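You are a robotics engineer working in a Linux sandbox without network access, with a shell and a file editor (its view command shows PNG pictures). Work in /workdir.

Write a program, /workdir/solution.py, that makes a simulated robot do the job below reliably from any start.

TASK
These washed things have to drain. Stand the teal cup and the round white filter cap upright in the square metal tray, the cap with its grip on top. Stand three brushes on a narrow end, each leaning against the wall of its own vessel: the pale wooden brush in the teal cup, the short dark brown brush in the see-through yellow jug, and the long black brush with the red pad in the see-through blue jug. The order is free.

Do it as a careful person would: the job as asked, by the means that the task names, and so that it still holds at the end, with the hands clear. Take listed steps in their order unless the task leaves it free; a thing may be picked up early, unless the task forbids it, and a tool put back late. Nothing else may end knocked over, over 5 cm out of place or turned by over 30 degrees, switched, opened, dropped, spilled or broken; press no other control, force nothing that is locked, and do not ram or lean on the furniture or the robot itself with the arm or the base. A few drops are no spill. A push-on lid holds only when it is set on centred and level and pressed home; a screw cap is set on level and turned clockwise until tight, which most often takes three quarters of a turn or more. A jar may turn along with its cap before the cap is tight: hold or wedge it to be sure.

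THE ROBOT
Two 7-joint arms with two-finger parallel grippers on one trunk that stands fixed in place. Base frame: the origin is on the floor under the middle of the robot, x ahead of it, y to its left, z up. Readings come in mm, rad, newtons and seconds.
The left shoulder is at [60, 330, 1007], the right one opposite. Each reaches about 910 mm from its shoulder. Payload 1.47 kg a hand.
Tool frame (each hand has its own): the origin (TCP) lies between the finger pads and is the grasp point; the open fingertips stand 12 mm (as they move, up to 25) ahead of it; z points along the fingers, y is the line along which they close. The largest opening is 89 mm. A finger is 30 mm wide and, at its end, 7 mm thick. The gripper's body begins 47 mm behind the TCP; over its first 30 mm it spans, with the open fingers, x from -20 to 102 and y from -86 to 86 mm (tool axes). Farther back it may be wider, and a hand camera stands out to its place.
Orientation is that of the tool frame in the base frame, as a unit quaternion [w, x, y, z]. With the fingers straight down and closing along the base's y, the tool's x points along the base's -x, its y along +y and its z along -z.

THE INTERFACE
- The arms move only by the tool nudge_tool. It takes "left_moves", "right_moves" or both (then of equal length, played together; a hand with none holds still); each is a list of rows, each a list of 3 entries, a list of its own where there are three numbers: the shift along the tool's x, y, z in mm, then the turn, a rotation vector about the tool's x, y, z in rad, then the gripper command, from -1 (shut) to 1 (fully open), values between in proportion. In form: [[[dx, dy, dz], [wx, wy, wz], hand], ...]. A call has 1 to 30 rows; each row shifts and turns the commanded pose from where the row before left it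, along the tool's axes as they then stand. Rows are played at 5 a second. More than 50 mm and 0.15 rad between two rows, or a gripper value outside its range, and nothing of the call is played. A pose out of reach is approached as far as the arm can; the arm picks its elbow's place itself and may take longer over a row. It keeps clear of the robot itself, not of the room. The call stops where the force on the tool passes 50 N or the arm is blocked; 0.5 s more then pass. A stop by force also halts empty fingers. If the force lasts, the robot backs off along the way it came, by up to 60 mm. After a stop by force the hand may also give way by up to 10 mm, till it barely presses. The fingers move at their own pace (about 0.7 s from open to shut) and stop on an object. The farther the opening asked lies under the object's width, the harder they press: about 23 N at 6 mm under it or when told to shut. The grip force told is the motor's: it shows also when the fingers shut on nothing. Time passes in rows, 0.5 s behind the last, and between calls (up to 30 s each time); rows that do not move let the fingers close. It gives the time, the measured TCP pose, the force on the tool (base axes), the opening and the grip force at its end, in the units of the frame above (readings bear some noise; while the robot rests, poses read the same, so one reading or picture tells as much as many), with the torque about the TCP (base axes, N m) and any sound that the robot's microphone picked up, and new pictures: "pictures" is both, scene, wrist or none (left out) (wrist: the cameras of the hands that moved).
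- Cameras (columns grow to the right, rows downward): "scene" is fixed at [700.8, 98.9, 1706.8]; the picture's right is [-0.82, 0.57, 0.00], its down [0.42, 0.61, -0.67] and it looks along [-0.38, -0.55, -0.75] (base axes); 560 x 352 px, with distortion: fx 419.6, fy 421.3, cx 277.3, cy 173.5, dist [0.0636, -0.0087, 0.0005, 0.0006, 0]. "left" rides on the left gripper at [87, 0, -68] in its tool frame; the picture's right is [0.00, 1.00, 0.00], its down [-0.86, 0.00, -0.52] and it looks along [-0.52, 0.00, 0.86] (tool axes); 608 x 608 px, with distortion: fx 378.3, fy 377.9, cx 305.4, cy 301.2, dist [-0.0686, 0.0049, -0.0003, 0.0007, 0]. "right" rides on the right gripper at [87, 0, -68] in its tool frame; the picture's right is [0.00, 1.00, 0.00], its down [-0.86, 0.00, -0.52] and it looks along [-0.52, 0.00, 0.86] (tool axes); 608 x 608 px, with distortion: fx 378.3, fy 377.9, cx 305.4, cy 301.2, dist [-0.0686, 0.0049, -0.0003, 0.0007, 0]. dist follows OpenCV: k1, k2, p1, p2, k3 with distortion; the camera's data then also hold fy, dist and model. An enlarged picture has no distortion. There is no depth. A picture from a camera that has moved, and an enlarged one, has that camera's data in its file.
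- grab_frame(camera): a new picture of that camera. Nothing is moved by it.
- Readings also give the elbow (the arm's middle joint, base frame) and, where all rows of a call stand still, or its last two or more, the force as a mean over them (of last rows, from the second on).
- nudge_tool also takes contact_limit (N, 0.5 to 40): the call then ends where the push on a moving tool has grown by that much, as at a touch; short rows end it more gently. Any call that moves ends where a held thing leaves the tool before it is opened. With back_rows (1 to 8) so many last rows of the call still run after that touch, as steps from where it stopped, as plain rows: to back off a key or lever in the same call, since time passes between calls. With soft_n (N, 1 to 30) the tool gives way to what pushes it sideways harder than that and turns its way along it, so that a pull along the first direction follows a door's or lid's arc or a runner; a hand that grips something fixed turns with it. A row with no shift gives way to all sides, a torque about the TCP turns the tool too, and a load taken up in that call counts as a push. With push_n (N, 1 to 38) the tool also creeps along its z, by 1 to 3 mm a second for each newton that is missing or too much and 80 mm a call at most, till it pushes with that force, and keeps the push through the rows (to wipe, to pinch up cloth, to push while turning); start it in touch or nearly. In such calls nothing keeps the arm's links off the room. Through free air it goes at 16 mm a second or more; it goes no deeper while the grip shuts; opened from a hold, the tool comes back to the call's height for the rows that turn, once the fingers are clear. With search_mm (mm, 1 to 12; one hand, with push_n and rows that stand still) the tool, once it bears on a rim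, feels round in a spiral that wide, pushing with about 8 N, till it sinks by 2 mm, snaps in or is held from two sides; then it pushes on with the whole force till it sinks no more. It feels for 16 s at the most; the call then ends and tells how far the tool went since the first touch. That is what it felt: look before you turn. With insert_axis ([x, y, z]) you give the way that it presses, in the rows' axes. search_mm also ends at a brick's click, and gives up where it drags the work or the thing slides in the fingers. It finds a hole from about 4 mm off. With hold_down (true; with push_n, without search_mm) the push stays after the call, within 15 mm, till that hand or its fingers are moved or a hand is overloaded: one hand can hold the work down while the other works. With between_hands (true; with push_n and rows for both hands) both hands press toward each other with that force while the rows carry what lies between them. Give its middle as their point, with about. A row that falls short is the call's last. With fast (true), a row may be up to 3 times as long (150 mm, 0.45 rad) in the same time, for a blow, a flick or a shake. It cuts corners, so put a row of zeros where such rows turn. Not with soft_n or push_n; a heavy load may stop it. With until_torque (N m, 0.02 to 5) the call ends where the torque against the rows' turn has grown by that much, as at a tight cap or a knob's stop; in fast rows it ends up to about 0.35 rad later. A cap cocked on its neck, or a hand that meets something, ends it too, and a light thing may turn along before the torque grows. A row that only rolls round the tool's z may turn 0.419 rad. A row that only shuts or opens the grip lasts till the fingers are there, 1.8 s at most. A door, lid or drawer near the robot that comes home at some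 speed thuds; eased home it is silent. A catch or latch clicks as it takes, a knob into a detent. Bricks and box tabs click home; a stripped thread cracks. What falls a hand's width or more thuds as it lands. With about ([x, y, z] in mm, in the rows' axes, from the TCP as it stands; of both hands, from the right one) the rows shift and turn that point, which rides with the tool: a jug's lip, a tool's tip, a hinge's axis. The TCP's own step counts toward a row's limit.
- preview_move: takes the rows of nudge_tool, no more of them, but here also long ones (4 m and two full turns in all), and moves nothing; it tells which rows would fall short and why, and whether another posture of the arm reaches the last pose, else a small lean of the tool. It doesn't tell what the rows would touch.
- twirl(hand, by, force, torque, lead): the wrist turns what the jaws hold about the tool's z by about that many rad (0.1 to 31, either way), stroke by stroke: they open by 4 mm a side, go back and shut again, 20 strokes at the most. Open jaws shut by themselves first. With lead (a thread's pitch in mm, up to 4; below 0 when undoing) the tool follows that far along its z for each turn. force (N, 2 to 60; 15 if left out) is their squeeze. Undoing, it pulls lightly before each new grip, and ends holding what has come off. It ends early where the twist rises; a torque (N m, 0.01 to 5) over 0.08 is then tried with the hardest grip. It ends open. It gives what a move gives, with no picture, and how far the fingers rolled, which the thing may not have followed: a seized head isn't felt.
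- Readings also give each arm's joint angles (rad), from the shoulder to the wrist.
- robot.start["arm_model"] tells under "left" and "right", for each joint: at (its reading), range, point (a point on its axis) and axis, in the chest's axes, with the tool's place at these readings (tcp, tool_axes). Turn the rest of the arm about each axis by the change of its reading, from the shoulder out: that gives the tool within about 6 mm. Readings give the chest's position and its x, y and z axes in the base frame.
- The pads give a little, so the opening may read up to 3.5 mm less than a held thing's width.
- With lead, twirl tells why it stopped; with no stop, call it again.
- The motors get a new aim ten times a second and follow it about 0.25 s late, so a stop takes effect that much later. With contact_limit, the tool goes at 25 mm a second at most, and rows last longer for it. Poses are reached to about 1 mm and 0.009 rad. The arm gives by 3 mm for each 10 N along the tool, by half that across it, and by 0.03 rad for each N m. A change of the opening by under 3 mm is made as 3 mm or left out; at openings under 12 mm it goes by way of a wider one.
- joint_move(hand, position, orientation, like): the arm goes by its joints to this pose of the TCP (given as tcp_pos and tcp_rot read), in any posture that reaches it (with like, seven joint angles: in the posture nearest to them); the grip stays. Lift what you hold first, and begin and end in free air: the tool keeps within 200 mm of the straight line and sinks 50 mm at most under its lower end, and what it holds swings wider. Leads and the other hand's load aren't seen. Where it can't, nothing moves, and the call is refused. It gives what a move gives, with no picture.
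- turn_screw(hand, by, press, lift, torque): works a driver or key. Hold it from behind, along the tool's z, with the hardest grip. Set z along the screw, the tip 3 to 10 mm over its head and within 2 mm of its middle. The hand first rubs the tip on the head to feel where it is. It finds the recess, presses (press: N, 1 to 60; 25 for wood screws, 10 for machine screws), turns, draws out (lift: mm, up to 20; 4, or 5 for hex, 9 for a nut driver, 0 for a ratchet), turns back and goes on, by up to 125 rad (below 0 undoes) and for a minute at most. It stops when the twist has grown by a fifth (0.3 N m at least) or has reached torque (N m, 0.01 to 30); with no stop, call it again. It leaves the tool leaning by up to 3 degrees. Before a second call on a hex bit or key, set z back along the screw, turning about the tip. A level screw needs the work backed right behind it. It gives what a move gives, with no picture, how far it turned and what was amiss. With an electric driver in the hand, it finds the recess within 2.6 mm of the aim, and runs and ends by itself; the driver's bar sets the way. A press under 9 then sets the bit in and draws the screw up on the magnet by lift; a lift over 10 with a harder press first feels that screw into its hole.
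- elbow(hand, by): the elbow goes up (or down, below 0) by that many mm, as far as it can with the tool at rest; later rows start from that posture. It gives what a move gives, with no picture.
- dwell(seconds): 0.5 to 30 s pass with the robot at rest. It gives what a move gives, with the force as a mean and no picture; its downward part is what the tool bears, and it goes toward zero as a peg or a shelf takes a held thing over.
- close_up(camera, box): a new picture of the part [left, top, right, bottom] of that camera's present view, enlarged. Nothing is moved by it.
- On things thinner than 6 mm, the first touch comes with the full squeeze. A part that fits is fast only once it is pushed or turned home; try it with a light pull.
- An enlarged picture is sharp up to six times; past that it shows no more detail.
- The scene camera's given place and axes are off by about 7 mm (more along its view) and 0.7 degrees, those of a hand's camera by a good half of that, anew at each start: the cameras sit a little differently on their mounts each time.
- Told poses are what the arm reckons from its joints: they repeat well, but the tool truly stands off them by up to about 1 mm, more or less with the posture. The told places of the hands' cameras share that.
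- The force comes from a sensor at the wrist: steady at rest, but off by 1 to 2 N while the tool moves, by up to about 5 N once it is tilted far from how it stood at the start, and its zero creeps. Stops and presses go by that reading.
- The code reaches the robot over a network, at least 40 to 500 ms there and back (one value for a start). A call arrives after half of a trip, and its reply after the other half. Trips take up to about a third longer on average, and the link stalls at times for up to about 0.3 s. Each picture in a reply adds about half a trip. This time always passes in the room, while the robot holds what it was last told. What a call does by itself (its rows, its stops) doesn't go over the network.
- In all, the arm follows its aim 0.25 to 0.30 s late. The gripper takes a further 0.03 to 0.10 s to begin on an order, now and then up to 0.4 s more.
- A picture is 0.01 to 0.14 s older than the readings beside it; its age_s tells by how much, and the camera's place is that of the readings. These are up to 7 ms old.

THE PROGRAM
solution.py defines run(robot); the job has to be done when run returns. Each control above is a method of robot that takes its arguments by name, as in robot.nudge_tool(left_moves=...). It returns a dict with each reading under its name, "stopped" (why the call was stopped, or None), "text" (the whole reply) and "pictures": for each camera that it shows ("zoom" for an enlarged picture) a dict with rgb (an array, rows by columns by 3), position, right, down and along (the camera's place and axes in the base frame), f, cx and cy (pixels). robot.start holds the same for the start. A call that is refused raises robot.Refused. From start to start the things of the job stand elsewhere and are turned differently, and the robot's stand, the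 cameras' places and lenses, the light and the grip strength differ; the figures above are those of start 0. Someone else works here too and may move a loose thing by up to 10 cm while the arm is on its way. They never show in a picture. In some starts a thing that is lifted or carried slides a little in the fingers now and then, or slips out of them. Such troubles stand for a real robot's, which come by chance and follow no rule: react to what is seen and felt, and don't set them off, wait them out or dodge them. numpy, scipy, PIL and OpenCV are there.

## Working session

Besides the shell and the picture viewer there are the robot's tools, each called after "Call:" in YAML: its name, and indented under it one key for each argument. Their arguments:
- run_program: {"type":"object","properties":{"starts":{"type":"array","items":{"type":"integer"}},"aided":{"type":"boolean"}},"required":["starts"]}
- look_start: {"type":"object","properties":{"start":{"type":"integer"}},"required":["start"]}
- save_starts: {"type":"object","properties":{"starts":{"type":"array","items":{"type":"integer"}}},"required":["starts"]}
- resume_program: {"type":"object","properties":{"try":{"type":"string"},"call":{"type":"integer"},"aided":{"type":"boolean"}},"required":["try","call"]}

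Start 0 reads:
clock: 0.0
left_tcp_pos: [317.8, -41.4, 1245.6]
left_tcp_rot: [0.0, 0.0, 1.0, 0.0]
left_ft_force: [0.0, 0.0, 0.0]
left_moment: [0.0, 0.0, 0.0]
left_gripper_width: 88.8
left_grip_force: 0.0
left_joint angles: [0.733, 0.129, 0.274, 1.058, -0.038, 1.96, -2.152]
left_elbow: [116.1, 260.9, 1291.3]
right_tcp_pos: [270.1, -283.9, 1227.1]
right_tcp_rot: [-0.001, 0.003, 1.0, 0.0]
right_ft_force: [0.0, 0.0, 0.0]
right_moment: [0.0, 0.0, 0.0]
right_gripper_width: 88.8
right_grip_force: 0.0
right_joint angles: [1.185, -0.815, -0.374, 1.824, -0.307, 2.077, -2.367]
right_elbow: [9.9, -504.1, 1243.1]
chest position: [-0.1, 0.1, 1006.9]
chest axes: [[1.0, -0.0002, 0.0], [0.0002, 1.0, 0.0], [0.0, 0.0, 1.0]]
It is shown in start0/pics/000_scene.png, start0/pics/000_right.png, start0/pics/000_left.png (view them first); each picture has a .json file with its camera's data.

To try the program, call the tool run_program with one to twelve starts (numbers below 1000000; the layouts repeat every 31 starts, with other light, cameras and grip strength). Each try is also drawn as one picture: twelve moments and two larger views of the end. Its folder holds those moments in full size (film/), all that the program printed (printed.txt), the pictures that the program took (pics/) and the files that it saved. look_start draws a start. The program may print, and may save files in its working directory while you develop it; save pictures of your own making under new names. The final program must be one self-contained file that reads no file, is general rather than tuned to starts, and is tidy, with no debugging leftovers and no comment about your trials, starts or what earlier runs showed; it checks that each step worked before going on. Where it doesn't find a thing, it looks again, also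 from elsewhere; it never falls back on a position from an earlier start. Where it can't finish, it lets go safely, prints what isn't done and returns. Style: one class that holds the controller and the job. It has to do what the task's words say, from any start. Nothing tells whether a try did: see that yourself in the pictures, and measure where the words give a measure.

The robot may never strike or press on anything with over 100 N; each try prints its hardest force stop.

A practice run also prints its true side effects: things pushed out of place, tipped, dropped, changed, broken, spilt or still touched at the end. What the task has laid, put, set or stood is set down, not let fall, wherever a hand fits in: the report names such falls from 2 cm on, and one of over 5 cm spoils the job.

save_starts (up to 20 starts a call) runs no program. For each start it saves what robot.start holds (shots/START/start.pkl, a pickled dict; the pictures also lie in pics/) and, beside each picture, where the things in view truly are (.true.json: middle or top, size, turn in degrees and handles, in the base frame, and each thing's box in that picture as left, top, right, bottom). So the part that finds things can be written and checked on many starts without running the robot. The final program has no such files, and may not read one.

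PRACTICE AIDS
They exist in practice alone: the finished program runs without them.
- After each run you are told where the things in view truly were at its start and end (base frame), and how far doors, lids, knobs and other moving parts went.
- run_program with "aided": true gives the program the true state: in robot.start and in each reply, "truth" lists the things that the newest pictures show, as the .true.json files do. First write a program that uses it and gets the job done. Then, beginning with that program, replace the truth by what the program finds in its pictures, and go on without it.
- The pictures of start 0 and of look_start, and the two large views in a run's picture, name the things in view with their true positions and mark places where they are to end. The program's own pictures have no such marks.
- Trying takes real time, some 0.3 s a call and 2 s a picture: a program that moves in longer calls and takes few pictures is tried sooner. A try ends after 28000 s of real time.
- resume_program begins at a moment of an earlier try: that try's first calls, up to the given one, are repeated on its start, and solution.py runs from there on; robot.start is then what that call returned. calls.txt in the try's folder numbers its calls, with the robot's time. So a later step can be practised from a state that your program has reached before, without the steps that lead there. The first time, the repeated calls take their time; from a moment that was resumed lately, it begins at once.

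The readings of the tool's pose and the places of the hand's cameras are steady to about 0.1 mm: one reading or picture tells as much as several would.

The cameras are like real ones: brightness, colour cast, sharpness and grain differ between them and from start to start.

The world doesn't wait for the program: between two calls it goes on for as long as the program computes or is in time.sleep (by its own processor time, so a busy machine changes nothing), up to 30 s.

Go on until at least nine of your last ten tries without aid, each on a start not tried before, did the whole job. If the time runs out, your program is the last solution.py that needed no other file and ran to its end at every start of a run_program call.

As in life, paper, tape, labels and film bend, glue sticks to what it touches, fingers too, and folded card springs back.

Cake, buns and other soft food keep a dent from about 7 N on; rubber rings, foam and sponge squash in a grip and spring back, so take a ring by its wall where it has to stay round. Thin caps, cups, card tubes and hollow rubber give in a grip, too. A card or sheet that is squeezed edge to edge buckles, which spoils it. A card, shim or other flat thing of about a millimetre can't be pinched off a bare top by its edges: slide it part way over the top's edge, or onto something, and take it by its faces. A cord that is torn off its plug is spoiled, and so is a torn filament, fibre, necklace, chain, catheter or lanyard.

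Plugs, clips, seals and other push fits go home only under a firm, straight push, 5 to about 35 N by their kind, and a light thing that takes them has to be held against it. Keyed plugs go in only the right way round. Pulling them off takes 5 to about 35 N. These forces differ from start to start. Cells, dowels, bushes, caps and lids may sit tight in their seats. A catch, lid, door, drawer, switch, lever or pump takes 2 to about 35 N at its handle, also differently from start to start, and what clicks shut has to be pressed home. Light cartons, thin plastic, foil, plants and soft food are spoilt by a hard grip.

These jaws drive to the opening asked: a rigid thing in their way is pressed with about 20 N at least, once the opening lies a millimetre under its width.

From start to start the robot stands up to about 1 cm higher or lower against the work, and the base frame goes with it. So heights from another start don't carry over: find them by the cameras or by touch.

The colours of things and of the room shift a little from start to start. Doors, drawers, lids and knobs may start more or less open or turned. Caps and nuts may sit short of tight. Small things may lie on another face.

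```bash
cd /workdir; ls -laR . | head -50; for f in start0/pics/*.json; do echo $f; cat $f; echo; done; nproc; free -g; python3 -c "import cv2, scipy, numpy; print(cv2.__version__, scipy.__version__, numpy.__version__)"; pip list 2>/dev/null
```

```text
.:
total 16
drwxr-xr-x  4 agent agent 4096 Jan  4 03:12 .
drwxr-xr-x 22 root  root  4096 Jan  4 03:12 ..
drwxr-xr-x  2 agent agent 4096 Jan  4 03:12 pics
drwxr-xr-x  3 agent agent 4096 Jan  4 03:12 start0

./pics:
total 8
drwxr-xr-x 2 agent agent 4096 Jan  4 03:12 .
drwxr-xr-x 4 agent agent 4096 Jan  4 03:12 ..

./start0:
total 12
drwxr-xr-x 3 agent agent 4096 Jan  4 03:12 .
drwxr-xr-x 4 agent agent 4096 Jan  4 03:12 ..
drwxr-xr-x 2 agent agent 4096 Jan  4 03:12 pics

./start0/pics:
total 1400
drwxr-xr-x 2 agent agent   4096 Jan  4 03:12 .
drwxr-xr-x 3 agent agent   4096 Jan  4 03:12 ..
-rw-r--r-- 1 agent agent    268 Jan  1  1970 000_left.json
-rw-r--r-- 1 agent agent 494830 Jan  1  1970 000_left.png
-rw-r--r-- 1 agent agent    270 Jan  1  1970 000_right.json
-rw-r--r-- 1 agent agent 629583 Jan  1  1970 000_right.png
-rw-r--r-- 1 agent agent    271 Jan  1  1970 000_scene.json
-rw-r--r-- 1 agent agent 283275 Jan  1  1970 000_scene.png
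start0/pics/000_left.json
{"position": [230.7, -42.7, 1314.1], "right": [-0.0, 1.0, 0.0005], "down": [0.8553, -0.0002, 0.518], "along": [0.518, 0.0004, -0.8553], "f": 378.3, "cx": 305.4, "cy": 301.2, "fy": 377.9, "dist": [-0.0686, 0.0049, -0.0003, 0.0007, 0], "model": "radial", "age_s": 0.036}
start0/pics/000_right.json
{"position": [182.9, -283.4, 1294.7], "right": [0.0049, 1.0, 0.0001], "down": [0.856, -0.0042, 0.517], "along": [0.517, -0.0024, -0.856], "f": 378.3, "cx": 305.4, "cy": 301.2, "fy": 377.9, "dist": [-0.0686, 0.0049, -0.0003, 0.0007, 0], "model": "radial", "age_s": 0.021}
start0/pics/000_scene.json
{"position": [700.8, 98.9, 1706.8], "right": [-0.8222, 0.5691, 0.0], "down": [0.425, 0.6141, -0.665], "along": [-0.3785, -0.5468, -0.7468], "f": 419.6, "cx": 277.3, "cy": 173.5, "fy": 421.3, "dist": [0.0636, -0.0087, 0.0005, 0.0006, 0], "model": "radial", "age_s": 0.049}
2
               total        used        free      shared  buff/cache   available
Mem:               3           0           3           0           0           3
Swap:              0           0           0
4.12.0 1.16.1 2.3.5
```

View /workdir/start0/pics/000_scene.png

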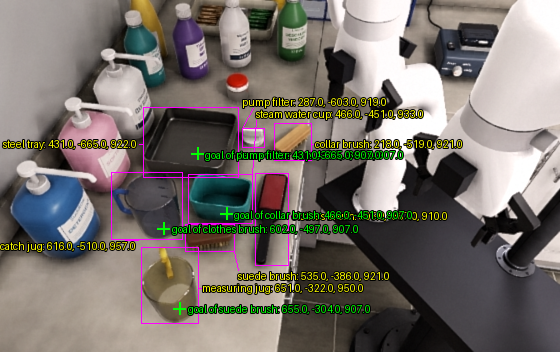

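View /workdir/start0/pics/000_right.png

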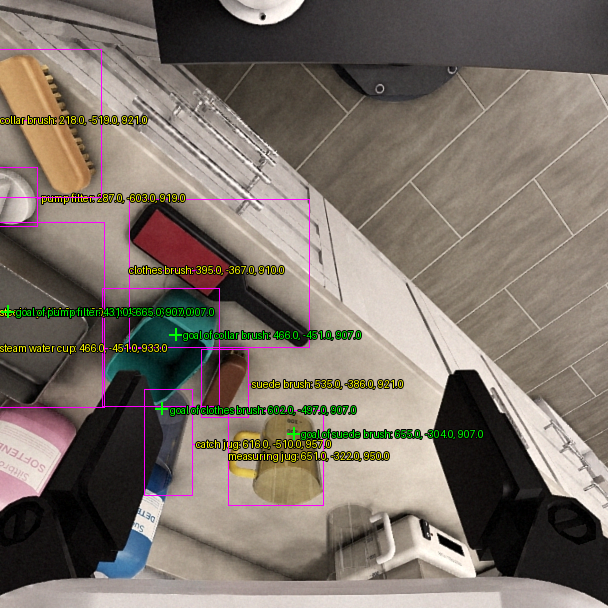

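View /workdir/start0/pics/000_left.png

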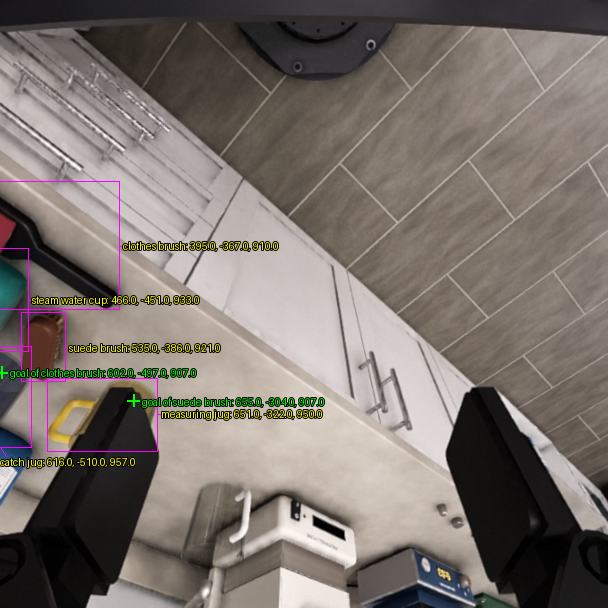

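Call:
save_starts:
  starts: [0,1,2,3,4,5,6,7,8,9,10,11,12,13,14,15,16,17,18,19]

```text
shots/0: start.pkl, pics/000_scene.true.json, pics/000_right.true.json, pics/000_left.true.json
shots/1: start.pkl, pics/000_scene.true.json, pics/000_right.true.json, pics/000_left.true.json
shots/2: start.pkl, pics/000_scene.true.json, pics/000_right.true.json, pics/000_left.true.json
shots/3: start.pkl, pics/000_scene.true.json, pics/000_right.true.json, pics/000_left.true.json
shots/4: start.pkl, pics/000_scene.true.json, pics/000_right.true.json, pics/000_left.true.json
shots/5: start.pkl, pics/000_scene.true.json, pics/000_right.true.json, pics/000_left.true.json
shots/6: start.pkl, pics/000_scene.true.json, pics/000_right.true.json, pics/000_left.true.json
shots/7: start.pkl, pics/000_scene.true.json, pics/000_right.true.json, pics/000_left.true.json
shots/8: start.pkl, pics/000_scene.true.json, pics/000_right.true.json, pics/000_left.true.json
shots/9: start.pkl, pics/000_scene.true.json, pics/000_right.true.json, pics/000_left.true.json
shots/10: start.pkl, pics/000_scene.true.json, pics/000_right.true.json, pics/000_left.true.json
shots/11: start.pkl, pics/000_scene.true.json, pics/000_right.true.json, pics/000_left.true.json
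shots/12: start.pkl, pics/000_scene.true.json, pics/000_right.true.json, pics/000_left.true.json
shots/13: start.pkl, pics/000_scene.true.json, pics/000_right.true.json, pics/000_left.true.json
shots/14: start.pkl, pics/000_scene.true.json, pics/000_right.true.json, pics/000_left.true.json
shots/15: start.pkl, pics/000_scene.true.json, pics/000_right.true.json, pics/000_left.true.json
shots/16: start.pkl, pics/000_scene.true.json, pics/000_right.true.json, pics/000_left.true.json
shots/17: start.pkl, pics/000_scene.true.json, pics/000_right.true.json, pics/000_left.true.json
shots/18: start.pkl, pics/000_scene.true.json, pics/000_right.true.json, pics/000_left.true.json
shots/19: start.pkl, pics/000_scene.true.json, pics/000_right.true.json, pics/000_left.true.json
```

```bash
cd /workdir; ls -R shots/0; cat shots/0/pics/000_scene.true.json; echo; python3 -c "
import pickle
s=pickle.load(open('shots/0/start.pkl','rb'))
for k,v in s.items():
    if k=='pictures':
        for c,p in v.items(): print(c,{a:(b if a!='rgb' else b.shape) for a,b in p.items()})
    else: print(k,v)
"
```

```text
shots/0:
pics
start.pkl

shots/0/pics:
000_left.json
000_left.png
000_left.true.json
000_right.json
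000_right.png
000_right.true.json
000_scene.json
000_scene.png
000_scene.true.json
{"time_s": 0.0, "things": [{"name": "clothes brush", "centre": [395.0, -367.0, 910.0], "size": [245.0, 60.0, 21.0], "yaw": 47.0, "tilt": 0, "foot_top_z": [900.0, 921.0], "box": [255, 173, 288, 265]}, {"name": "catch jug", "centre": [616.0, -510.0, 957.0], "size": [142.0, 99.0, 115.0], "yaw": -43.0, "tilt": 0, "foot_top_z": [900.0, 1015.0], "handles": [[663.0, -553.0, 965.0]], "box": [111, 172, 182, 239]}, {"name": "suede brush", "centre": [535.0, -386.0, 921.0], "size": [100.0, 36.0, 42.0], "yaw": 155.0, "tilt": 0, "foot_top_z": [900.0, 942.0], "box": [185, 224, 234, 251]}, {"name": "measuring jug", "centre": [651.0, -322.0, 950.0], "size": [130.0, 88.0, 100.0], "yaw": -103.0, "tilt": 0, "foot_top_z": [900.0, 1000.0], "handles": [[637.0, -379.0, 956.0]], "box": [141, 247, 198, 323]}, {"name": "steam water cup", "centre": [466.0, -451.0, 933.0], "size": [134.0, 84.0, 66.0], "yaw": -43.0, "tilt": 0, "foot_top_z": [900.0, 966.0], "box": [188, 174, 252, 223]}, {"name": "steel tray", "centre": [431.0, -665.0, 922.0], "size": [200.0, 200.0, 45.0], "yaw": -43.0, "tilt": 0, "foot_top_z": [900.0, 945.0], "box": [143, 107, 238, 177]}, {"name": "pump filter", "centre": [287.0, -603.0, 919.0], "size": [58.0, 58.0, 38.0], "yaw": 142.0, "tilt": 0, "foot_top_z": [900.0, 938.0], "box": [242, 128, 264, 147]}, {"name": "collar brush", "centre": [218.0, -519.0, 921.0], "size": [120.0, 36.0, 42.0], "yaw": 13.0, "tilt": 0, "foot_top_z": [900.0, 942.0], "box": [274, 123, 311, 160]}]}
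stopped None
text clock: 0.0
left_tcp_pos: [317.8, -41.4, 1245.6]
left_tcp_rot: [0.0, 0.0, 1.0, 0.0]
left_ft_force: [0.0, 0.0, 0.0]
left_moment: [0.0, 0.0, 0.0]
left_gripper_width: 88.8
left_grip_force: 0.0
left_joint angles: [0.733, 0.129, 0.274, 1.058, -0.038, 1.96, -2.152]
left_elbow: [116.1, 260.9, 1291.3]
right_tcp_pos: [270.1, -283.9, 1227.1]
right_tcp_rot: [-0.001, 0.003, 1.0, 0.0]
right_ft_force: [0.0, 0.0, 0.0]
right_moment: [0.0, 0.0, 0.0]
right_gripper_width: 88.8
right_grip_force: 0.0
right_joint angles: [1.185, -0.815, -0.374, 1.824, -0.307, 2.077, -2.367]
right_elbow: [9.9, -504.1, 1243.1]
chest position: [-0.1, 0.1, 1006.9]
chest axes: [[1.0, -0.0002, 0.0], [0.0002, 1.0, 0.0], [0.0, 0.0, 1.0]]
clock 0.0
left_tcp_pos [317.8, -41.4, 1245.6]
left_tcp_rot [0.0, 0.0, 1.0, 0.0]
left_ft_force [0.0, 0.0, 0.0]
left_moment [0.0, 0.0, 0.0]
left_gripper_width 88.8
left_grip_force 0.0
left_joint angles [0.733, 0.129, 0.274, 1.058, -0.038, 1.96, -2.152]
left_elbow [116.1, 260.9, 1291.3]
right_tcp_pos [270.1, -283.9, 1227.1]
right_tcp_rot [-0.001, 0.003, 1.0, 0.0]
right_ft_force [0.0, 0.0, 0.0]
right_moment [0.0, 0.0, 0.0]
right_gripper_width 88.8
right_grip_force 0.0
right_joint angles [1.185, -0.815, -0.374, 1.824, -0.307, 2.077, -2.367]
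right_elbow [9.9, -504.1, 1243.1]
chest position [-0.1, 0.1, 1006.9]
chest axes [[1.0, -0.0002, 0.0], [0.0002, 1.0, 0.0], [0.0, 0.0, 1.0]]
scene {'position': array([ 700.8,   98.9, 1706.8]), 'right': array([-0.8222,  0.5691,  0.    ]), 'down': array([ 0.425 ,  0.6141, -0.665 ]), 'along': array([-0.3785, -0.5468, -0.7468]), 'f': 419.6, 'cx': 277.3, 'cy': 173.5, 'fy': 421.3, 'dist': array([ 0.0636, -0.0087,  0.0005,  0.0006,  0.    ]), 'model': 'radial', 'age_s': 0.049, 'rgb': (352, 560, 3)}
right {'position': array([ 182.9, -283.4, 1294.7]), 'right': array([4.9e-03, 1.0e+00, 1.0e-04]), 'down': array([ 0.856 , -0.0042,  0.517 ]), 'along': array([ 0.517 , -0.0024, -0.856 ]), 'f': 378.3, 'cx': 305.4, 'cy': 301.2, 'fy': 377.9, 'dist': array([-0.0686,  0.0049, -0.0003,  0.0007,  0.    ]), 'model': 'radial', 'age_s': 0.021, 'rgb': (608, 608, 3)}
left {'position': array([ 230.7,  -42.7, 1314.1]), 'right': array([-0.e+00,  1.e+00,  5.e-04]), 'down': array([ 8.553e-01, -2.000e-04,  5.180e-01]), 'along': array([ 5.180e-01,  4.000e-04, -8.553e-01]), 'f': 378.3, 'cx': 305.4, 'cy': 301.2, 'fy': 377.9, 'dist': array([-0.0686,  0.0049, -0.0003,  0.0007,  0.    ]), 'model': 'radial', 'age_s': 0.036, 'rgb': (608, 608, 3)}
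arm_model {'left': {'at': [0.73234, 0.12846, 0.27384, 1.05802, -0.03805, 1.96018, -2.15164], 'range': [[-3.05433, 3.05433], [-2.02458, 2.05949], [-3.05433, 3.05433], [-0.05236, 3.15905], [-3.05433, 3.05433], [-1.65806, 3.10669], [-3.05433, 3.05433]], 'point': [[60.0, 330.0, 0.0], [60.0, 330.0, 0.0], [87.9, 304.9, 290.6], [115.7, 260.9, 284.1], [275.9, 22.1, 485.6], [275.9, 22.1, 485.6], [317.7, -41.4, 388.6]], 'axis': [[0.0, 0.0, -1.0], [0.6686, 0.7436, 0.0], [-0.0952, 0.0856, -0.9918], [0.8431, 0.5366, -0.0346], [-0.5079, 0.7735, -0.3791], [0.8358, 0.5491, 0.0005], [-0.0001, -0.0007, 1.0]], 'slides': [False, False, False, False, False, False, False], 'tcp': [317.7, -41.3, 238.8], 'tool_axes': [[-1.0, -0.0004, -0.0001], [-0.0004, 1.0, 0.0007], [0.0001, 0.0007, -1.0]]}, 'right': {'at': [1.18578, -0.81542, -0.37263, 1.82352, -0.30683, 2.07747, -2.36597], 'range': [[-3.05433, 3.05433], [-2.02458, 2.05949], [-3.05433, 3.05433], [-0.05236, 3.15905], [-3.05433, 3.05433], [-1.65806, 3.10669], [-3.05433, 3.05433]], 'point': [[60.0, -330.0, 0.0], [60.0, -330.0, 0.0], [-20.1, -527.7, 200.9], [10.2, -503.8, 236.5], [215.7, -336.9, 467.2], [215.7, -336.9, 467.2], [270.1, -283.9, 370.1]], 'axis': [[0.0, 0.0, 1.0], [-0.9268, 0.3756, 0.0], [-0.2735, -0.6747, 0.6856], [-0.7694, 0.5812, 0.2651], [0.6274, 0.6093, 0.485], [-0.6971, 0.717, 0.001], [-0.0009, 0.0005, -1.0]], 'slides': [False, False, False, False, False, False, False], 'tcp': [270.0, -283.8, 220.3], 'tool_axes': [[-1.0, 0.0043, 0.0009], [0.0043, 1.0, 0.0005], [-0.0009, 0.0005, -1.0]]}}
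```

Call:
save_starts:
  starts: [20,21,22,23,24,25,26,27,28,29,30,31,32,33,34,35,36,37,38,39]

```text
shots/20: start.pkl, pics/000_scene.true.json, pics/000_right.true.json, pics/000_left.true.json
shots/21: start.pkl, pics/000_scene.true.json, pics/000_right.true.json, pics/000_left.true.json
shots/22: start.pkl, pics/000_scene.true.json, pics/000_right.true.json, pics/000_left.true.json
shots/23: start.pkl, pics/000_scene.true.json, pics/000_right.true.json, pics/000_left.true.json
shots/24: start.pkl, pics/000_scene.true.json, pics/000_right.true.json, pics/000_left.true.json
shots/25: start.pkl, pics/000_scene.true.json, pics/000_right.true.json, pics/000_left.true.json
shots/26: start.pkl, pics/000_scene.true.json, pics/000_right.true.json, pics/000_left.true.json
shots/27: start.pkl, pics/000_scene.true.json, pics/000_right.true.json, pics/000_left.true.json
shots/28: start.pkl, pics/000_scene.true.json, pics/000_right.true.json, pics/000_left.true.json
shots/29: start.pkl, pics/000_scene.true.json, pics/000_right.true.json, pics/000_left.true.json
shots/30: start.pkl, pics/000_scene.true.json, pics/000_right.true.json, pics/000_left.true.json
shots/31: start.pkl, pics/000_scene.true.json, pics/000_right.true.json, pics/000_left.true.json
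shots/32: start.pkl, pics/000_scene.true.json, pics/000_right.true.json, pics/000_left.true.json
shots/33: start.pkl, pics/000_scene.true.json, pics/000_right.true.json, pics/000_left.true.json
shots/34: start.pkl, pics/000_scene.true.json, pics/000_right.true.json, pics/000_left.true.json
shots/35: start.pkl, pics/000_scene.true.json, pics/000_right.true.json, pics/000_left.true.json
shots/36: start.pkl, pics/000_scene.true.json, pics/000_right.true.json, pics/000_left.true.json
shots/37: start.pkl, pics/000_scene.true.json, pics/000_right.true.json, pics/000_left.true.json
shots/38: start.pkl, pics/000_scene.true.json, pics/000_right.true.json, pics/000_left.true.json
shots/39: start.pkl, pics/000_scene.true.json, pics/000_right.true.json, pics/000_left.true.json
```

```bash
cd /workdir; mkdir -p dev viz; cat > dev/m1.py <<'E'
import pickle,json,numpy as np,cv2
for b in range(0,32,12):
    ims=[]
    for i in range(b,b+12):
        s=pickle.load(open(f'shots/{i}/start.pkl','rb'))
        im=s['pictures']['scene']['rgb'][:,:,::-1].copy()
        cv2.putText(im,str(i),(5,25),0,0.9,(0,255,0),2)
        ims.append(im)
    cv2.imwrite(f'viz/scenes{b}.png',np.vstack([np.hstack(ims[r*3:r*3+3]) for r in range(4)]))
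for i in range(40):
    s=pickle.load(open(f'shots/{i}/start.pkl','rb'))
    T={}
    for c in ['scene','left','right']:
        for t in json.load(open(f'shots/{i}/pics/000_{c}.true.json'))['things']: T[t['name']]=t
    print(i,s['pictures']['scene']['position'],s['left_tcp_pos'],s['right_tcp_pos'], 'z',T['steel tray']['foot_top_z'][0])
    print('   ',' | '.join(f"{n[:7]} {t['centre'][0]:.0f},{t['centre'][1]:.0f},{t['yaw']:.0f}" for n,t in sorted(T.items())))
import collections
S=collections.defaultdict(set)
for i in range(40):
    for t in json.load(open(f'shots/{i}/pics/000_scene.true.json'))['things']: S[t['name']].add((tuple(t['size']),t['tilt']))
print(S)
E
python3 dev/m1.py
```

```text
0 [ 700.8   98.9 1706.8] [317.8, -41.4, 1245.6] [270.1, -283.9, 1227.1] z 900.0
    catch j 616,-510,-43 | clothes 395,-367,47 | collar  218,-519,13 | measuri 651,-322,-103 | pump fi 287,-603,142 | steam w 466,-451,-43 | steel t 431,-665,-43 | suede b 535,-386,155
1 [ 717.3 -776.  1566.4] [379.9, 94.9, 1229.8] [300.0, -251.1, 1254.5] z 891.0
    catch j 798,-104,-105 | clothes 524,-113,87 | collar  544,-287,-3 | measuri 727,83,30 | pump fi 531,-355,74 | steam w 633,-132,-3 | steel t 743,-319,-3 | suede b 603,23,-100
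2 [ 486.9 -678.8 1718.8] [486.1, 58.5, 1213.2] [272.3, -170.4, 1309.1] z 907.0
    catch j 844,-122,-89 | clothes 544,-106,87 | collar  566,-280,-3 | measuri 773,180,-11 | pump fi 532,-348,107 | steam w 653,-124,-3 | steel t 765,-309,-3 | suede b 701,38,-131
3 [ 535.2  457.2 1737.9] [319.9, 18.3, 1201.5] [259.0, -188.5, 1319.8] z 896.0
    catch j 849,-63,-92 | clothes 568,-131,86 | collar  634,-268,89 | measuri 741,130,-164 | pump fi 557,-350,12 | steam w 677,-150,-4 | steel t 774,-403,-88 | suede b 696,-11,-4
4 [ 331.4 -450.7 1784.4] [307.7, 90.1, 1266.1] [287.9, -140.5, 1296.9] z 904.0
    catch j 838,66,-52 | clothes 535,8,87 | collar  598,-188,-1 | measuri 736,308,113 | pump fi 546,-254,18 | steam w 680,-15,95 | steel t 801,-232,170 | suede b 666,131,-125
5 [ 580.9 -514.5 1805.4] [290.0, 137.8, 1299.0] [351.7, -172.9, 1264.5] z 901.0
    catch j 883,85,-104 | clothes 611,-3,97 | collar  661,-170,7 | measuri 720,273,-58 | pump fi 652,-247,-175 | steam w 722,-2,7 | steel t 862,-221,1 | suede b 675,104,78
6 [ 405.4 -597.1 1760.9] [320.4, -0.1, 1256.2] [290.0, -263.8, 1290.9] z 904.0
    catch j 816,-146,-84 | clothes 536,-154,83 | collar  546,-329,-7 | measuri 727,135,-88 | pump fi 501,-390,-5 | steam w 644,-179,-7 | steel t 743,-372,-7 | suede b 645,-80,167
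7 [ 964.1 -677.8 1566.6] [383.7, 78.3, 1210.8] [307.7, -242.9, 1281.2] z 905.0
    catch j 825,-34,-1 | clothes 565,-76,89 | collar  522,-307,-104 | measuri 702,165,-79 | pump fi 598,-339,-1 | steam w 674,-91,-1 | steel t 781,-304,-109 | suede b 678,25,-34
8 [ 506.1  453.2 1784.8] [382.7, 82.2, 1197.3] [321.3, -224.1, 1290.7] z 891.0
    catch j 788,0,-85 | clothes 540,-94,90 | collar  570,-266,0 | measuri 766,179,-42 | pump fi 576,-340,80 | steam w 650,-106,0 | steel t 771,-323,-76 | suede b 613,54,93
9 [ 609.1  609.9 1719.1] [306.8, 92.3, 1254.8] [337.9, -197.9, 1243.3] z 905.0
    catch j 809,-24,111 | clothes 532,-41,89 | collar  560,-214,-1 | measuri 706,281,-62 | pump fi 569,-291,-125 | steam w 642,-55,-1 | steel t 767,-283,-170 | suede b 634,101,-47
10 [ 772.9  313.5 1996.5] [320.1, -6.0, 1199.3] [289.1, -406.1, 1281.2] z 893.0
    catch j 616,-561,-145 | clothes 370,-447,46 | collar  272,-592,-44 | measuri 671,-358,-60 | pump fi 165,-612,-31 | steam w 441,-532,-44 | steel t 403,-745,-44 | suede b 554,-411,155
11 [ 255.2 -607.  1661.2] [306.8, 91.6, 1245.1] [351.2, -172.7, 1271.2] z 897.0
    catch j 797,-17,-82 | clothes 531,-31,91 | collar  565,-203,1 | measuri 684,264,58 | pump fi 577,-293,1 | steam w 641,-41,1 | steel t 776,-288,-2 | suede b 659,126,164
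12 [ 887.6 -692.1 1631.5] [370.3, 129.1, 1235.2] [339.7, -194.3, 1252.5] z 906.0
    catch j 870,73,-167 | clothes 603,-13,96 | collar  621,-182,-4 | measuri 785,251,-141 | pump fi 651,-265,178 | steam w 713,-13,6 | steel t 854,-226,-160 | suede b 707,104,-118
13 [ 628.6 -759.5 1491.1] [315.7, 55.0, 1237.0] [339.2, -195.9, 1239.2] z 904.0
    catch j 788,-56,-116 | clothes 510,-65,89 | collar  468,-261,91 | measuri 675,165,107 | pump fi 551,-308,106 | steam w 620,-81,-1 | steel t 735,-264,-1 | suede b 612,12,-3
14 [ 518.3  769.2 1526.2] [381.6, 87.4, 1204.8] [356.0, -163.5, 1237.6] z 899.0
    catch j 822,10,3 | clothes 555,-12,93 | collar  538,-232,102 | measuri 724,300,39 | pump fi 645,-268,-71 | steam w 666,-19,3 | steel t 794,-193,3 | suede b 670,101,-49
15 [-338.1  792.5 1586.5] [278.8, 369.3, 1295.6] [319.6, 21.1, 1209.3] z 903.0
    catch j 530,636,149 | clothes 409,412,141 | collar  561,326,51 | measuri 289,782,176 | pump fi 601,239,30 | steam w 488,489,51 | steel t 730,421,145 | suede b 367,595,8
16 [ 280.9  563.2 1563.1] [387.4, 55.6, 1228.7] [325.9, -216.7, 1262.9] z 891.0
    catch j 868,-13,-107 | clothes 595,-71,86 | collar  546,-283,-105 | measuri 822,162,50 | pump fi 618,-335,-4 | steam w 711,-81,-10 | steel t 797,-336,169 | suede b 714,29,-47
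17 [ 686.7 -720.8 1697.3] [381.6, 91.0, 1199.2] [295.7, -257.3, 1257.4] z 893.0
    catch j 801,-65,-81 | clothes 548,-95,84 | collar  561,-269,-6 | measuri 758,137,-75 | pump fi 522,-345,43 | steam w 641,-90,-97 | steel t 754,-379,174 | suede b 680,20,-6
18 [ 331.4 -137.8 1778.4] [263.0, 380.1, 1294.3] [318.8, 26.8, 1209.4] z 903.0
    catch j 532,603,147 | clothes 391,339,134 | collar  573,236,144 | measuri 318,676,-18 | pump fi 533,145,123 | steam w 478,406,44 | steel t 690,361,44 | suede b 371,507,15
19 [ 633.   583.6 1716.9] [383.9, 78.5, 1210.0] [335.9, -201.6, 1210.3] z 904.0
    catch j 769,-5,71 | clothes 508,-78,86 | collar  526,-253,-4 | measuri 751,224,75 | pump fi 499,-317,-4 | steam w 617,-98,-4 | steel t 725,-286,-4 | suede b 645,51,-54
20 [ 730.  -771.6 1634.8] [383.1, 80.3, 1201.9] [302.9, -248.3, 1278.0] z 896.0
    catch j 813,-38,-3 | clothes 545,-30,84 | collar  571,-243,-3 | measuri 798,176,-28 | pump fi 551,-326,79 | steam w 664,-118,84 | steel t 744,-322,-91 | suede b 700,15,93
21 [ 395.5 -553.8 1778.5] [298.8, 117.5, 1259.5] [294.7, -124.9, 1305.1] z 895.0
    catch j 754,51,-90 | clothes 516,3,91 | collar  550,-169,1 | measuri 688,348,55 | pump fi 520,-254,-5 | steam w 639,-41,-85 | steel t 735,-249,-173 | suede b 612,114,52
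22 [ 609.5  453.5 1783.2] [313.2, 65.8, 1266.6] [337.5, -198.6, 1253.4] z 902.0
    catch j 785,-20,125 | clothes 509,-90,88 | collar  534,-264,-2 | measuri 697,203,-39 | pump fi 568,-352,-139 | steam w 618,-106,-2 | steel t 733,-290,-2 | suede b 618,46,-49
23 [ 884.5 -685.1 1542.5] [378.1, 101.0, 1209.5] [332.5, -206.7, 1268.6] z 903.0
    catch j 782,9,0 | clothes 523,-39,90 | collar  553,-211,0 | measuri 692,280,14 | pump fi 563,-301,0 | steam w 634,-24,-99 | steel t 728,-269,179 | suede b 643,89,0
24 [ 920.   504.9 1845.1] [319.3, -27.6, 1199.5] [267.7, -286.2, 1259.6] z 893.0
    catch j 675,-478,-38 | clothes 442,-355,52 | collar  359,-510,-38 | measuri 791,-218,-38 | pump fi 343,-599,-161 | steam w 521,-433,-38 | steel t 481,-686,47 | suede b 573,-343,-73
25 [ 402.2  602.3 1626.6] [379.3, 97.6, 1198.2] [281.9, -151.9, 1316.9] z 892.0
    catch j 799,37,-86 | clothes 552,-81,89 | collar  546,-257,13 | measuri 718,209,-33 | pump fi 587,-344,-1 | steam w 661,-95,-1 | steel t 778,-277,-1 | suede b 684,73,-60
26 [ 471.6  963.6 1879.9] [295.9, 122.7, 1304.9] [360.2, -154.0, 1238.8] z 902.0
    catch j 807,21,-77 | clothes 534,-27,97 | collar  548,-220,-1 | measuri 684,326,82 | pump fi 604,-283,7 | steam w 645,-26,7 | steel t 766,-213,78 | suede b 619,71,159
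27 [ 486.9  539.3 1762.9] [368.4, 132.4, 1246.7] [356.2, -162.7, 1209.2] z 903.0
    catch j 838,15,-57 | clothes 573,-39,94 | collar  616,-208,4 | measuri 721,296,-66 | pump fi 633,-297,4 | steam w 684,-43,4 | steel t 799,-223,95 | suede b 647,91,90
28 [ 538.8  520.  1775.3] [314.9, 55.2, 1273.1] [339.2, -196.9, 1252.4] z 910.0
    catch j 856,-104,92 | clothes 590,-110,84 | collar  609,-291,-6 | measuri 797,213,-42 | pump fi 574,-365,117 | steam w 698,-134,-6 | steel t 797,-327,-6 | suede b 703,-1,126
29 [ 250.8  553.6 1661. ] [319.5, 21.1, 1203.1] [333.3, -204.3, 1230.2] z 896.0
    catch j 820,-88,96 | clothes 527,-118,84 | collar  541,-292,-6 | measuri 798,198,41 | pump fi 564,-369,37 | steam w 636,-141,-6 | steel t 738,-332,-6 | suede b 683,-24,153
30 [ 702.1 -733.5 1642.6] [458.4, 62.1, 1207.4] [316.6, -230.3, 1269.9] z 901.0
    catch j 803,-48,103 | clothes 526,-68,87 | collar  547,-242,-3 | measuri 705,205,-168 | pump fi 517,-315,83 | steam w 640,-121,-110 | steel t 720,-338,179 | suede b 653,1,178
31 [ 7.5890e+02 -3.0000e-01  1.7721e+03] [319.7, -11.7, 1248.5] [345.0, -408.8, 1231.5] z 900.0Traceback (most recent call last):
  File "/workdir/dev/m1.py", line 16, in <module>
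    print('   ',' | '.join(f"{n[:7]} {t['centre'][0]:.0f},{t['centre'][1]:.0f},{t['yaw']:.0f}" for n,t in sorted(T.items())))
                ~~~~~~~~~~^^^^^^^^^^^^^^^^^^^^^^^^^^^^^^^^^^^^^^^^^^^^^^^^^^^^^^^^^^^^^^^^^^^^^^^^^^^^^^^^^^^^^^^^^^^^^^^^^^
  File "/workdir/dev/m1.py", line 16, in <genexpr>
    print('   ',' | '.join(f"{n[:7]} {t['centre'][0]:.0f},{t['centre'][1]:.0f},{t['yaw']:.0f}" for n,t in sorted(T.items())))
                                                                                ~^^^^^^^
KeyError: 'yaw'
```

```bash
cd /workdir; cat shots/31/pics/000_scene.true.json; echo; cat > dev/m2.py <<'E'
import pickle,json,numpy as np,cv2
for i in range(31,40):
    s=pickle.load(open(f'shots/{i}/start.pkl','rb'))
    T={}
    for c in ['scene','left','right']:
        for t in json.load(open(f'shots/{i}/pics/000_{c}.true.json'))['things']: T[t['name']]=t
    print(i,s['pictures']['scene']['position'],s['left_tcp_pos'],s['right_tcp_pos'], 'z',T['steel tray']['foot_top_z'][0])
    print('   ',' | '.join(f"{n[:7]} {t['centre'][0]:.0f},{t['centre'][1]:.0f},{t.get('yaw')}" for n,t in sorted(T.items())))
import collections
S=collections.defaultdict(collections.Counter)
for i in range(40):
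    for t in json.load(open(f'shots/{i}/pics/000_scene.true.json'))['things']: S[t['name']][(tuple(t['size']),t.get('tilt'))]+=1
for k,v in S.items(): print(k,v)
E
python3 dev/m2.py
```

```text
{"time_s": 0.0, "things": [{"name": "clothes brush", "centre": [395.0, -367.0, 910.0], "size": [245.0, 60.0, 21.0], "yaw": 47.0, "tilt": 0, "foot_top_z": [900.0, 921.0], "box": [242, 161, 268, 246]}, {"name": "catch jug", "centre": [616.0, -509.0, 957.0], "size": [142.0, 99.0, 115.0], "yaw": -43.0, "tilt": 0, "foot_top_z": [900.0, 1015.0], "handles": [[663.0, -553.0, 965.0]], "box": [113, 187, 181, 247]}, {"name": "suede brush", "centre": [535.0, -385.0, 921.0], "size": [100.0, 36.0, 42.0], "yaw": 155.0, "tilt": 0, "foot_top_z": [900.0, 942.0], "box": [190, 218, 232, 247]}, {"name": "measuring jug", "centre": [651.0, -322.0, 950.0], "size": [130.0, 88.0, 100.0], "yaw": -103.0, "tilt": 0, "foot_top_z": [900.0, 1000.0], "handles": [[638.0, -379.0, 956.0]], "box": [171, 253, 219, 315]}, {"name": "steam water cup", "centre": [466.0, -451.0, 933.0], "size": [134.0, 84.0, 66.0], "yaw": -43.0, "tilt": 0, "foot_top_z": [900.0, 966.0], "box": [184, 174, 239, 217]}, {"name": "steel tray", "centre": [431.0, -665.0, 922.0], "size": [200.0, 200.0, 45.0], "yaw": -43.0, "tilt": 0, "foot_top_z": [900.0, 945.0], "box": [126, 114, 206, 185]}, {"name": "pump filter", "centre": [287.0, -603.0, 919.0], "size": [58.0, 58.0, 38.0], "yaw": 142.0, "tilt": 0, "foot_top_z": [900.0, 938.0], "box": [210, 124, 231, 142]}, {"name": "collar brush", "centre": [218.0, -519.0, 921.0], "size": [120.0, 36.0, 42.0], "yaw": 13.0, "tilt": 0, "foot_top_z": [900.0, 942.0], "box": [243, 111, 271, 148]}, {"name": "softener pump", "centre": [626.0, -683.0, 1121.0], "handles": [[652.0, -707.0, 1128.0]], "moves": "slides", "axis":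 [0.0, 0.0, -1.0], "now": -0.0, "shut_open": [0.0, 18.0], "box": [44, 135, 116, 155]}, {"name": "detergent pump", "centre": [749.0, -552.0, 1121.0], "handles": [[775.0, -576.0, 1128.0]], "moves": "slides", "axis": [0.0, 0.0, -1.0], "now": -0.0, "shut_open": [0.0, 18.0], "box": [22, 208, 105, 228]}, {"name": "oxy bleach pump", "centre": [503.0, -814.0, 1121.0], "handles": [[529.0, -838.0, 1128.0]], "moves": "slides", "axis": [0.0, 0.0, -1.0], "now": -0.0, "shut_open": [0.0, 18.0], "box": [60, 78, 124, 97]}]}
31 [ 7.5890e+02 -3.0000e-01  1.7721e+03] [319.7, -11.7, 1248.5] [345.0, -408.8, 1231.5] z 900.0
    catch j 616,-509,-43.0 | clothes 395,-367,47.0 | collar  218,-519,13.0 | deterge 749,-552,None | measuri 651,-322,-103.0 | oxy ble 503,-814,None | pump fi 287,-603,142.0 | softene 626,-683,None | steam w 466,-451,-43.0 | steel t 431,-665,-43.0 | suede b 535,-385,155.0
32 [ 584.6  354.8 1762.2] [312.1, 73.2, 1265.3] [307.0, -242.3, 1246.5] z 891.0
    catch j 798,-104,-105.0 | clothes 524,-113,87.0 | collar  544,-287,-3.0 | measuri 727,83,30.0 | pump fi 531,-355,74.0 | steam w 633,-132,-3.0 | steel t 742,-319,-3.0 | suede b 603,23,-100.0
33 [ 545.5  671.2 1550.4] [385.6, 66.9, 1213.6] [258.9, -188.6, 1330.2] z 907.0
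    catch j 844,-122,-89.0 | clothes 544,-106,87.0 | collar  566,-280,-3.0 | measuri 773,180,-11.0 | pump fi 532,-348,107.0 | steam w 653,-124,-3.0 | steel t 765,-309,-3.0 | suede b 701,38,-131.0
34 [ 623.9  468.6 1691.2] [319.5, 18.5, 1253.7] [316.6, -230.9, 1276.2] z 896.0
    catch j 849,-63,-92.0 | clothes 568,-131,86.0 | collar  634,-268,89.0 | measuri 741,130,-164.0 | pump fi 557,-350,12.0 | steam w 677,-150,-4.0 | steel t 774,-403,-88.0 | suede b 696,-11,-4.0
35 [ 541.7  975.8 1863.4] [372.9, 119.1, 1231.7] [343.9, -187.4, 1277.1] z 904.0
    catch j 838,66,-52.0 | clothes 535,8,87.0 | collar  598,-188,-1.0 | measuri 736,308,113.0 | pump fi 546,-254,18.0 | steam w 680,-15,95.0 | steel t 801,-232,170.0 | suede b 666,131,-125.0
36 [ 625.5  603.7 1687.5] [306.6, 94.2, 1294.0] [359.5, -155.5, 1207.6] z 901.0
    catch j 883,86,-104.0 | clothes 611,-2,97.0 | collar  661,-170,7.0 | measuri 720,273,-58.0 | pump fi 652,-247,-175.0 | steam w 722,-2,7.0 | steel t 862,-220,1.0 | suede b 675,105,78.0
37 [ 451.3 -683.2 1700. ] [320.0, 10.4, 1210.3] [300.3, -251.4, 1280.2] z 904.0
    catch j 816,-146,-84.0 | clothes 536,-154,83.0 | collar  546,-329,-7.0 | measuri 727,134,-88.0 | pump fi 501,-390,-5.0 | steam w 644,-179,-7.0 | steel t 743,-372,-7.0 | suede b 645,-80,166.0
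38 [ 846.1 -728.4 1596.2] [379.4, 97.6, 1233.9] [249.1, -201.8, 1306.2] z 905.0
    catch j 825,-34,-1.0 | clothes 565,-76,89.0 | collar  522,-307,-104.0 | measuri 702,165,-79.0 | pump fi 598,-339,-1.0 | steam w 674,-91,-1.0 | steel t 781,-304,-109.0 | suede b 678,25,-34.0
39 [ 622.9  444.2 1795.4] [316.5, 50.5, 1254.6] [316.8, -229.2, 1283.9] z 891.0
    catch j 788,0,-85.0 | clothes 540,-94,90.0 | collar  570,-266,0.0 | measuri 766,179,-42.0 | pump fi 576,-340,80.0 | steam w 650,-106,0.0 | steel t 771,-323,-76.0 | suede b 613,54,93.0Traceback (most recent call last):
  File "/workdir/dev/m2.py", line 12, in <module>
    for t in json.load(open(f'shots/{i}/pics/000_scene.true.json'))['things']: S[t['name']][(tuple(t['size']),t.get('tilt'))]+=1
                                                                                                   ~^^^^^^^^
KeyError: 'size'
```

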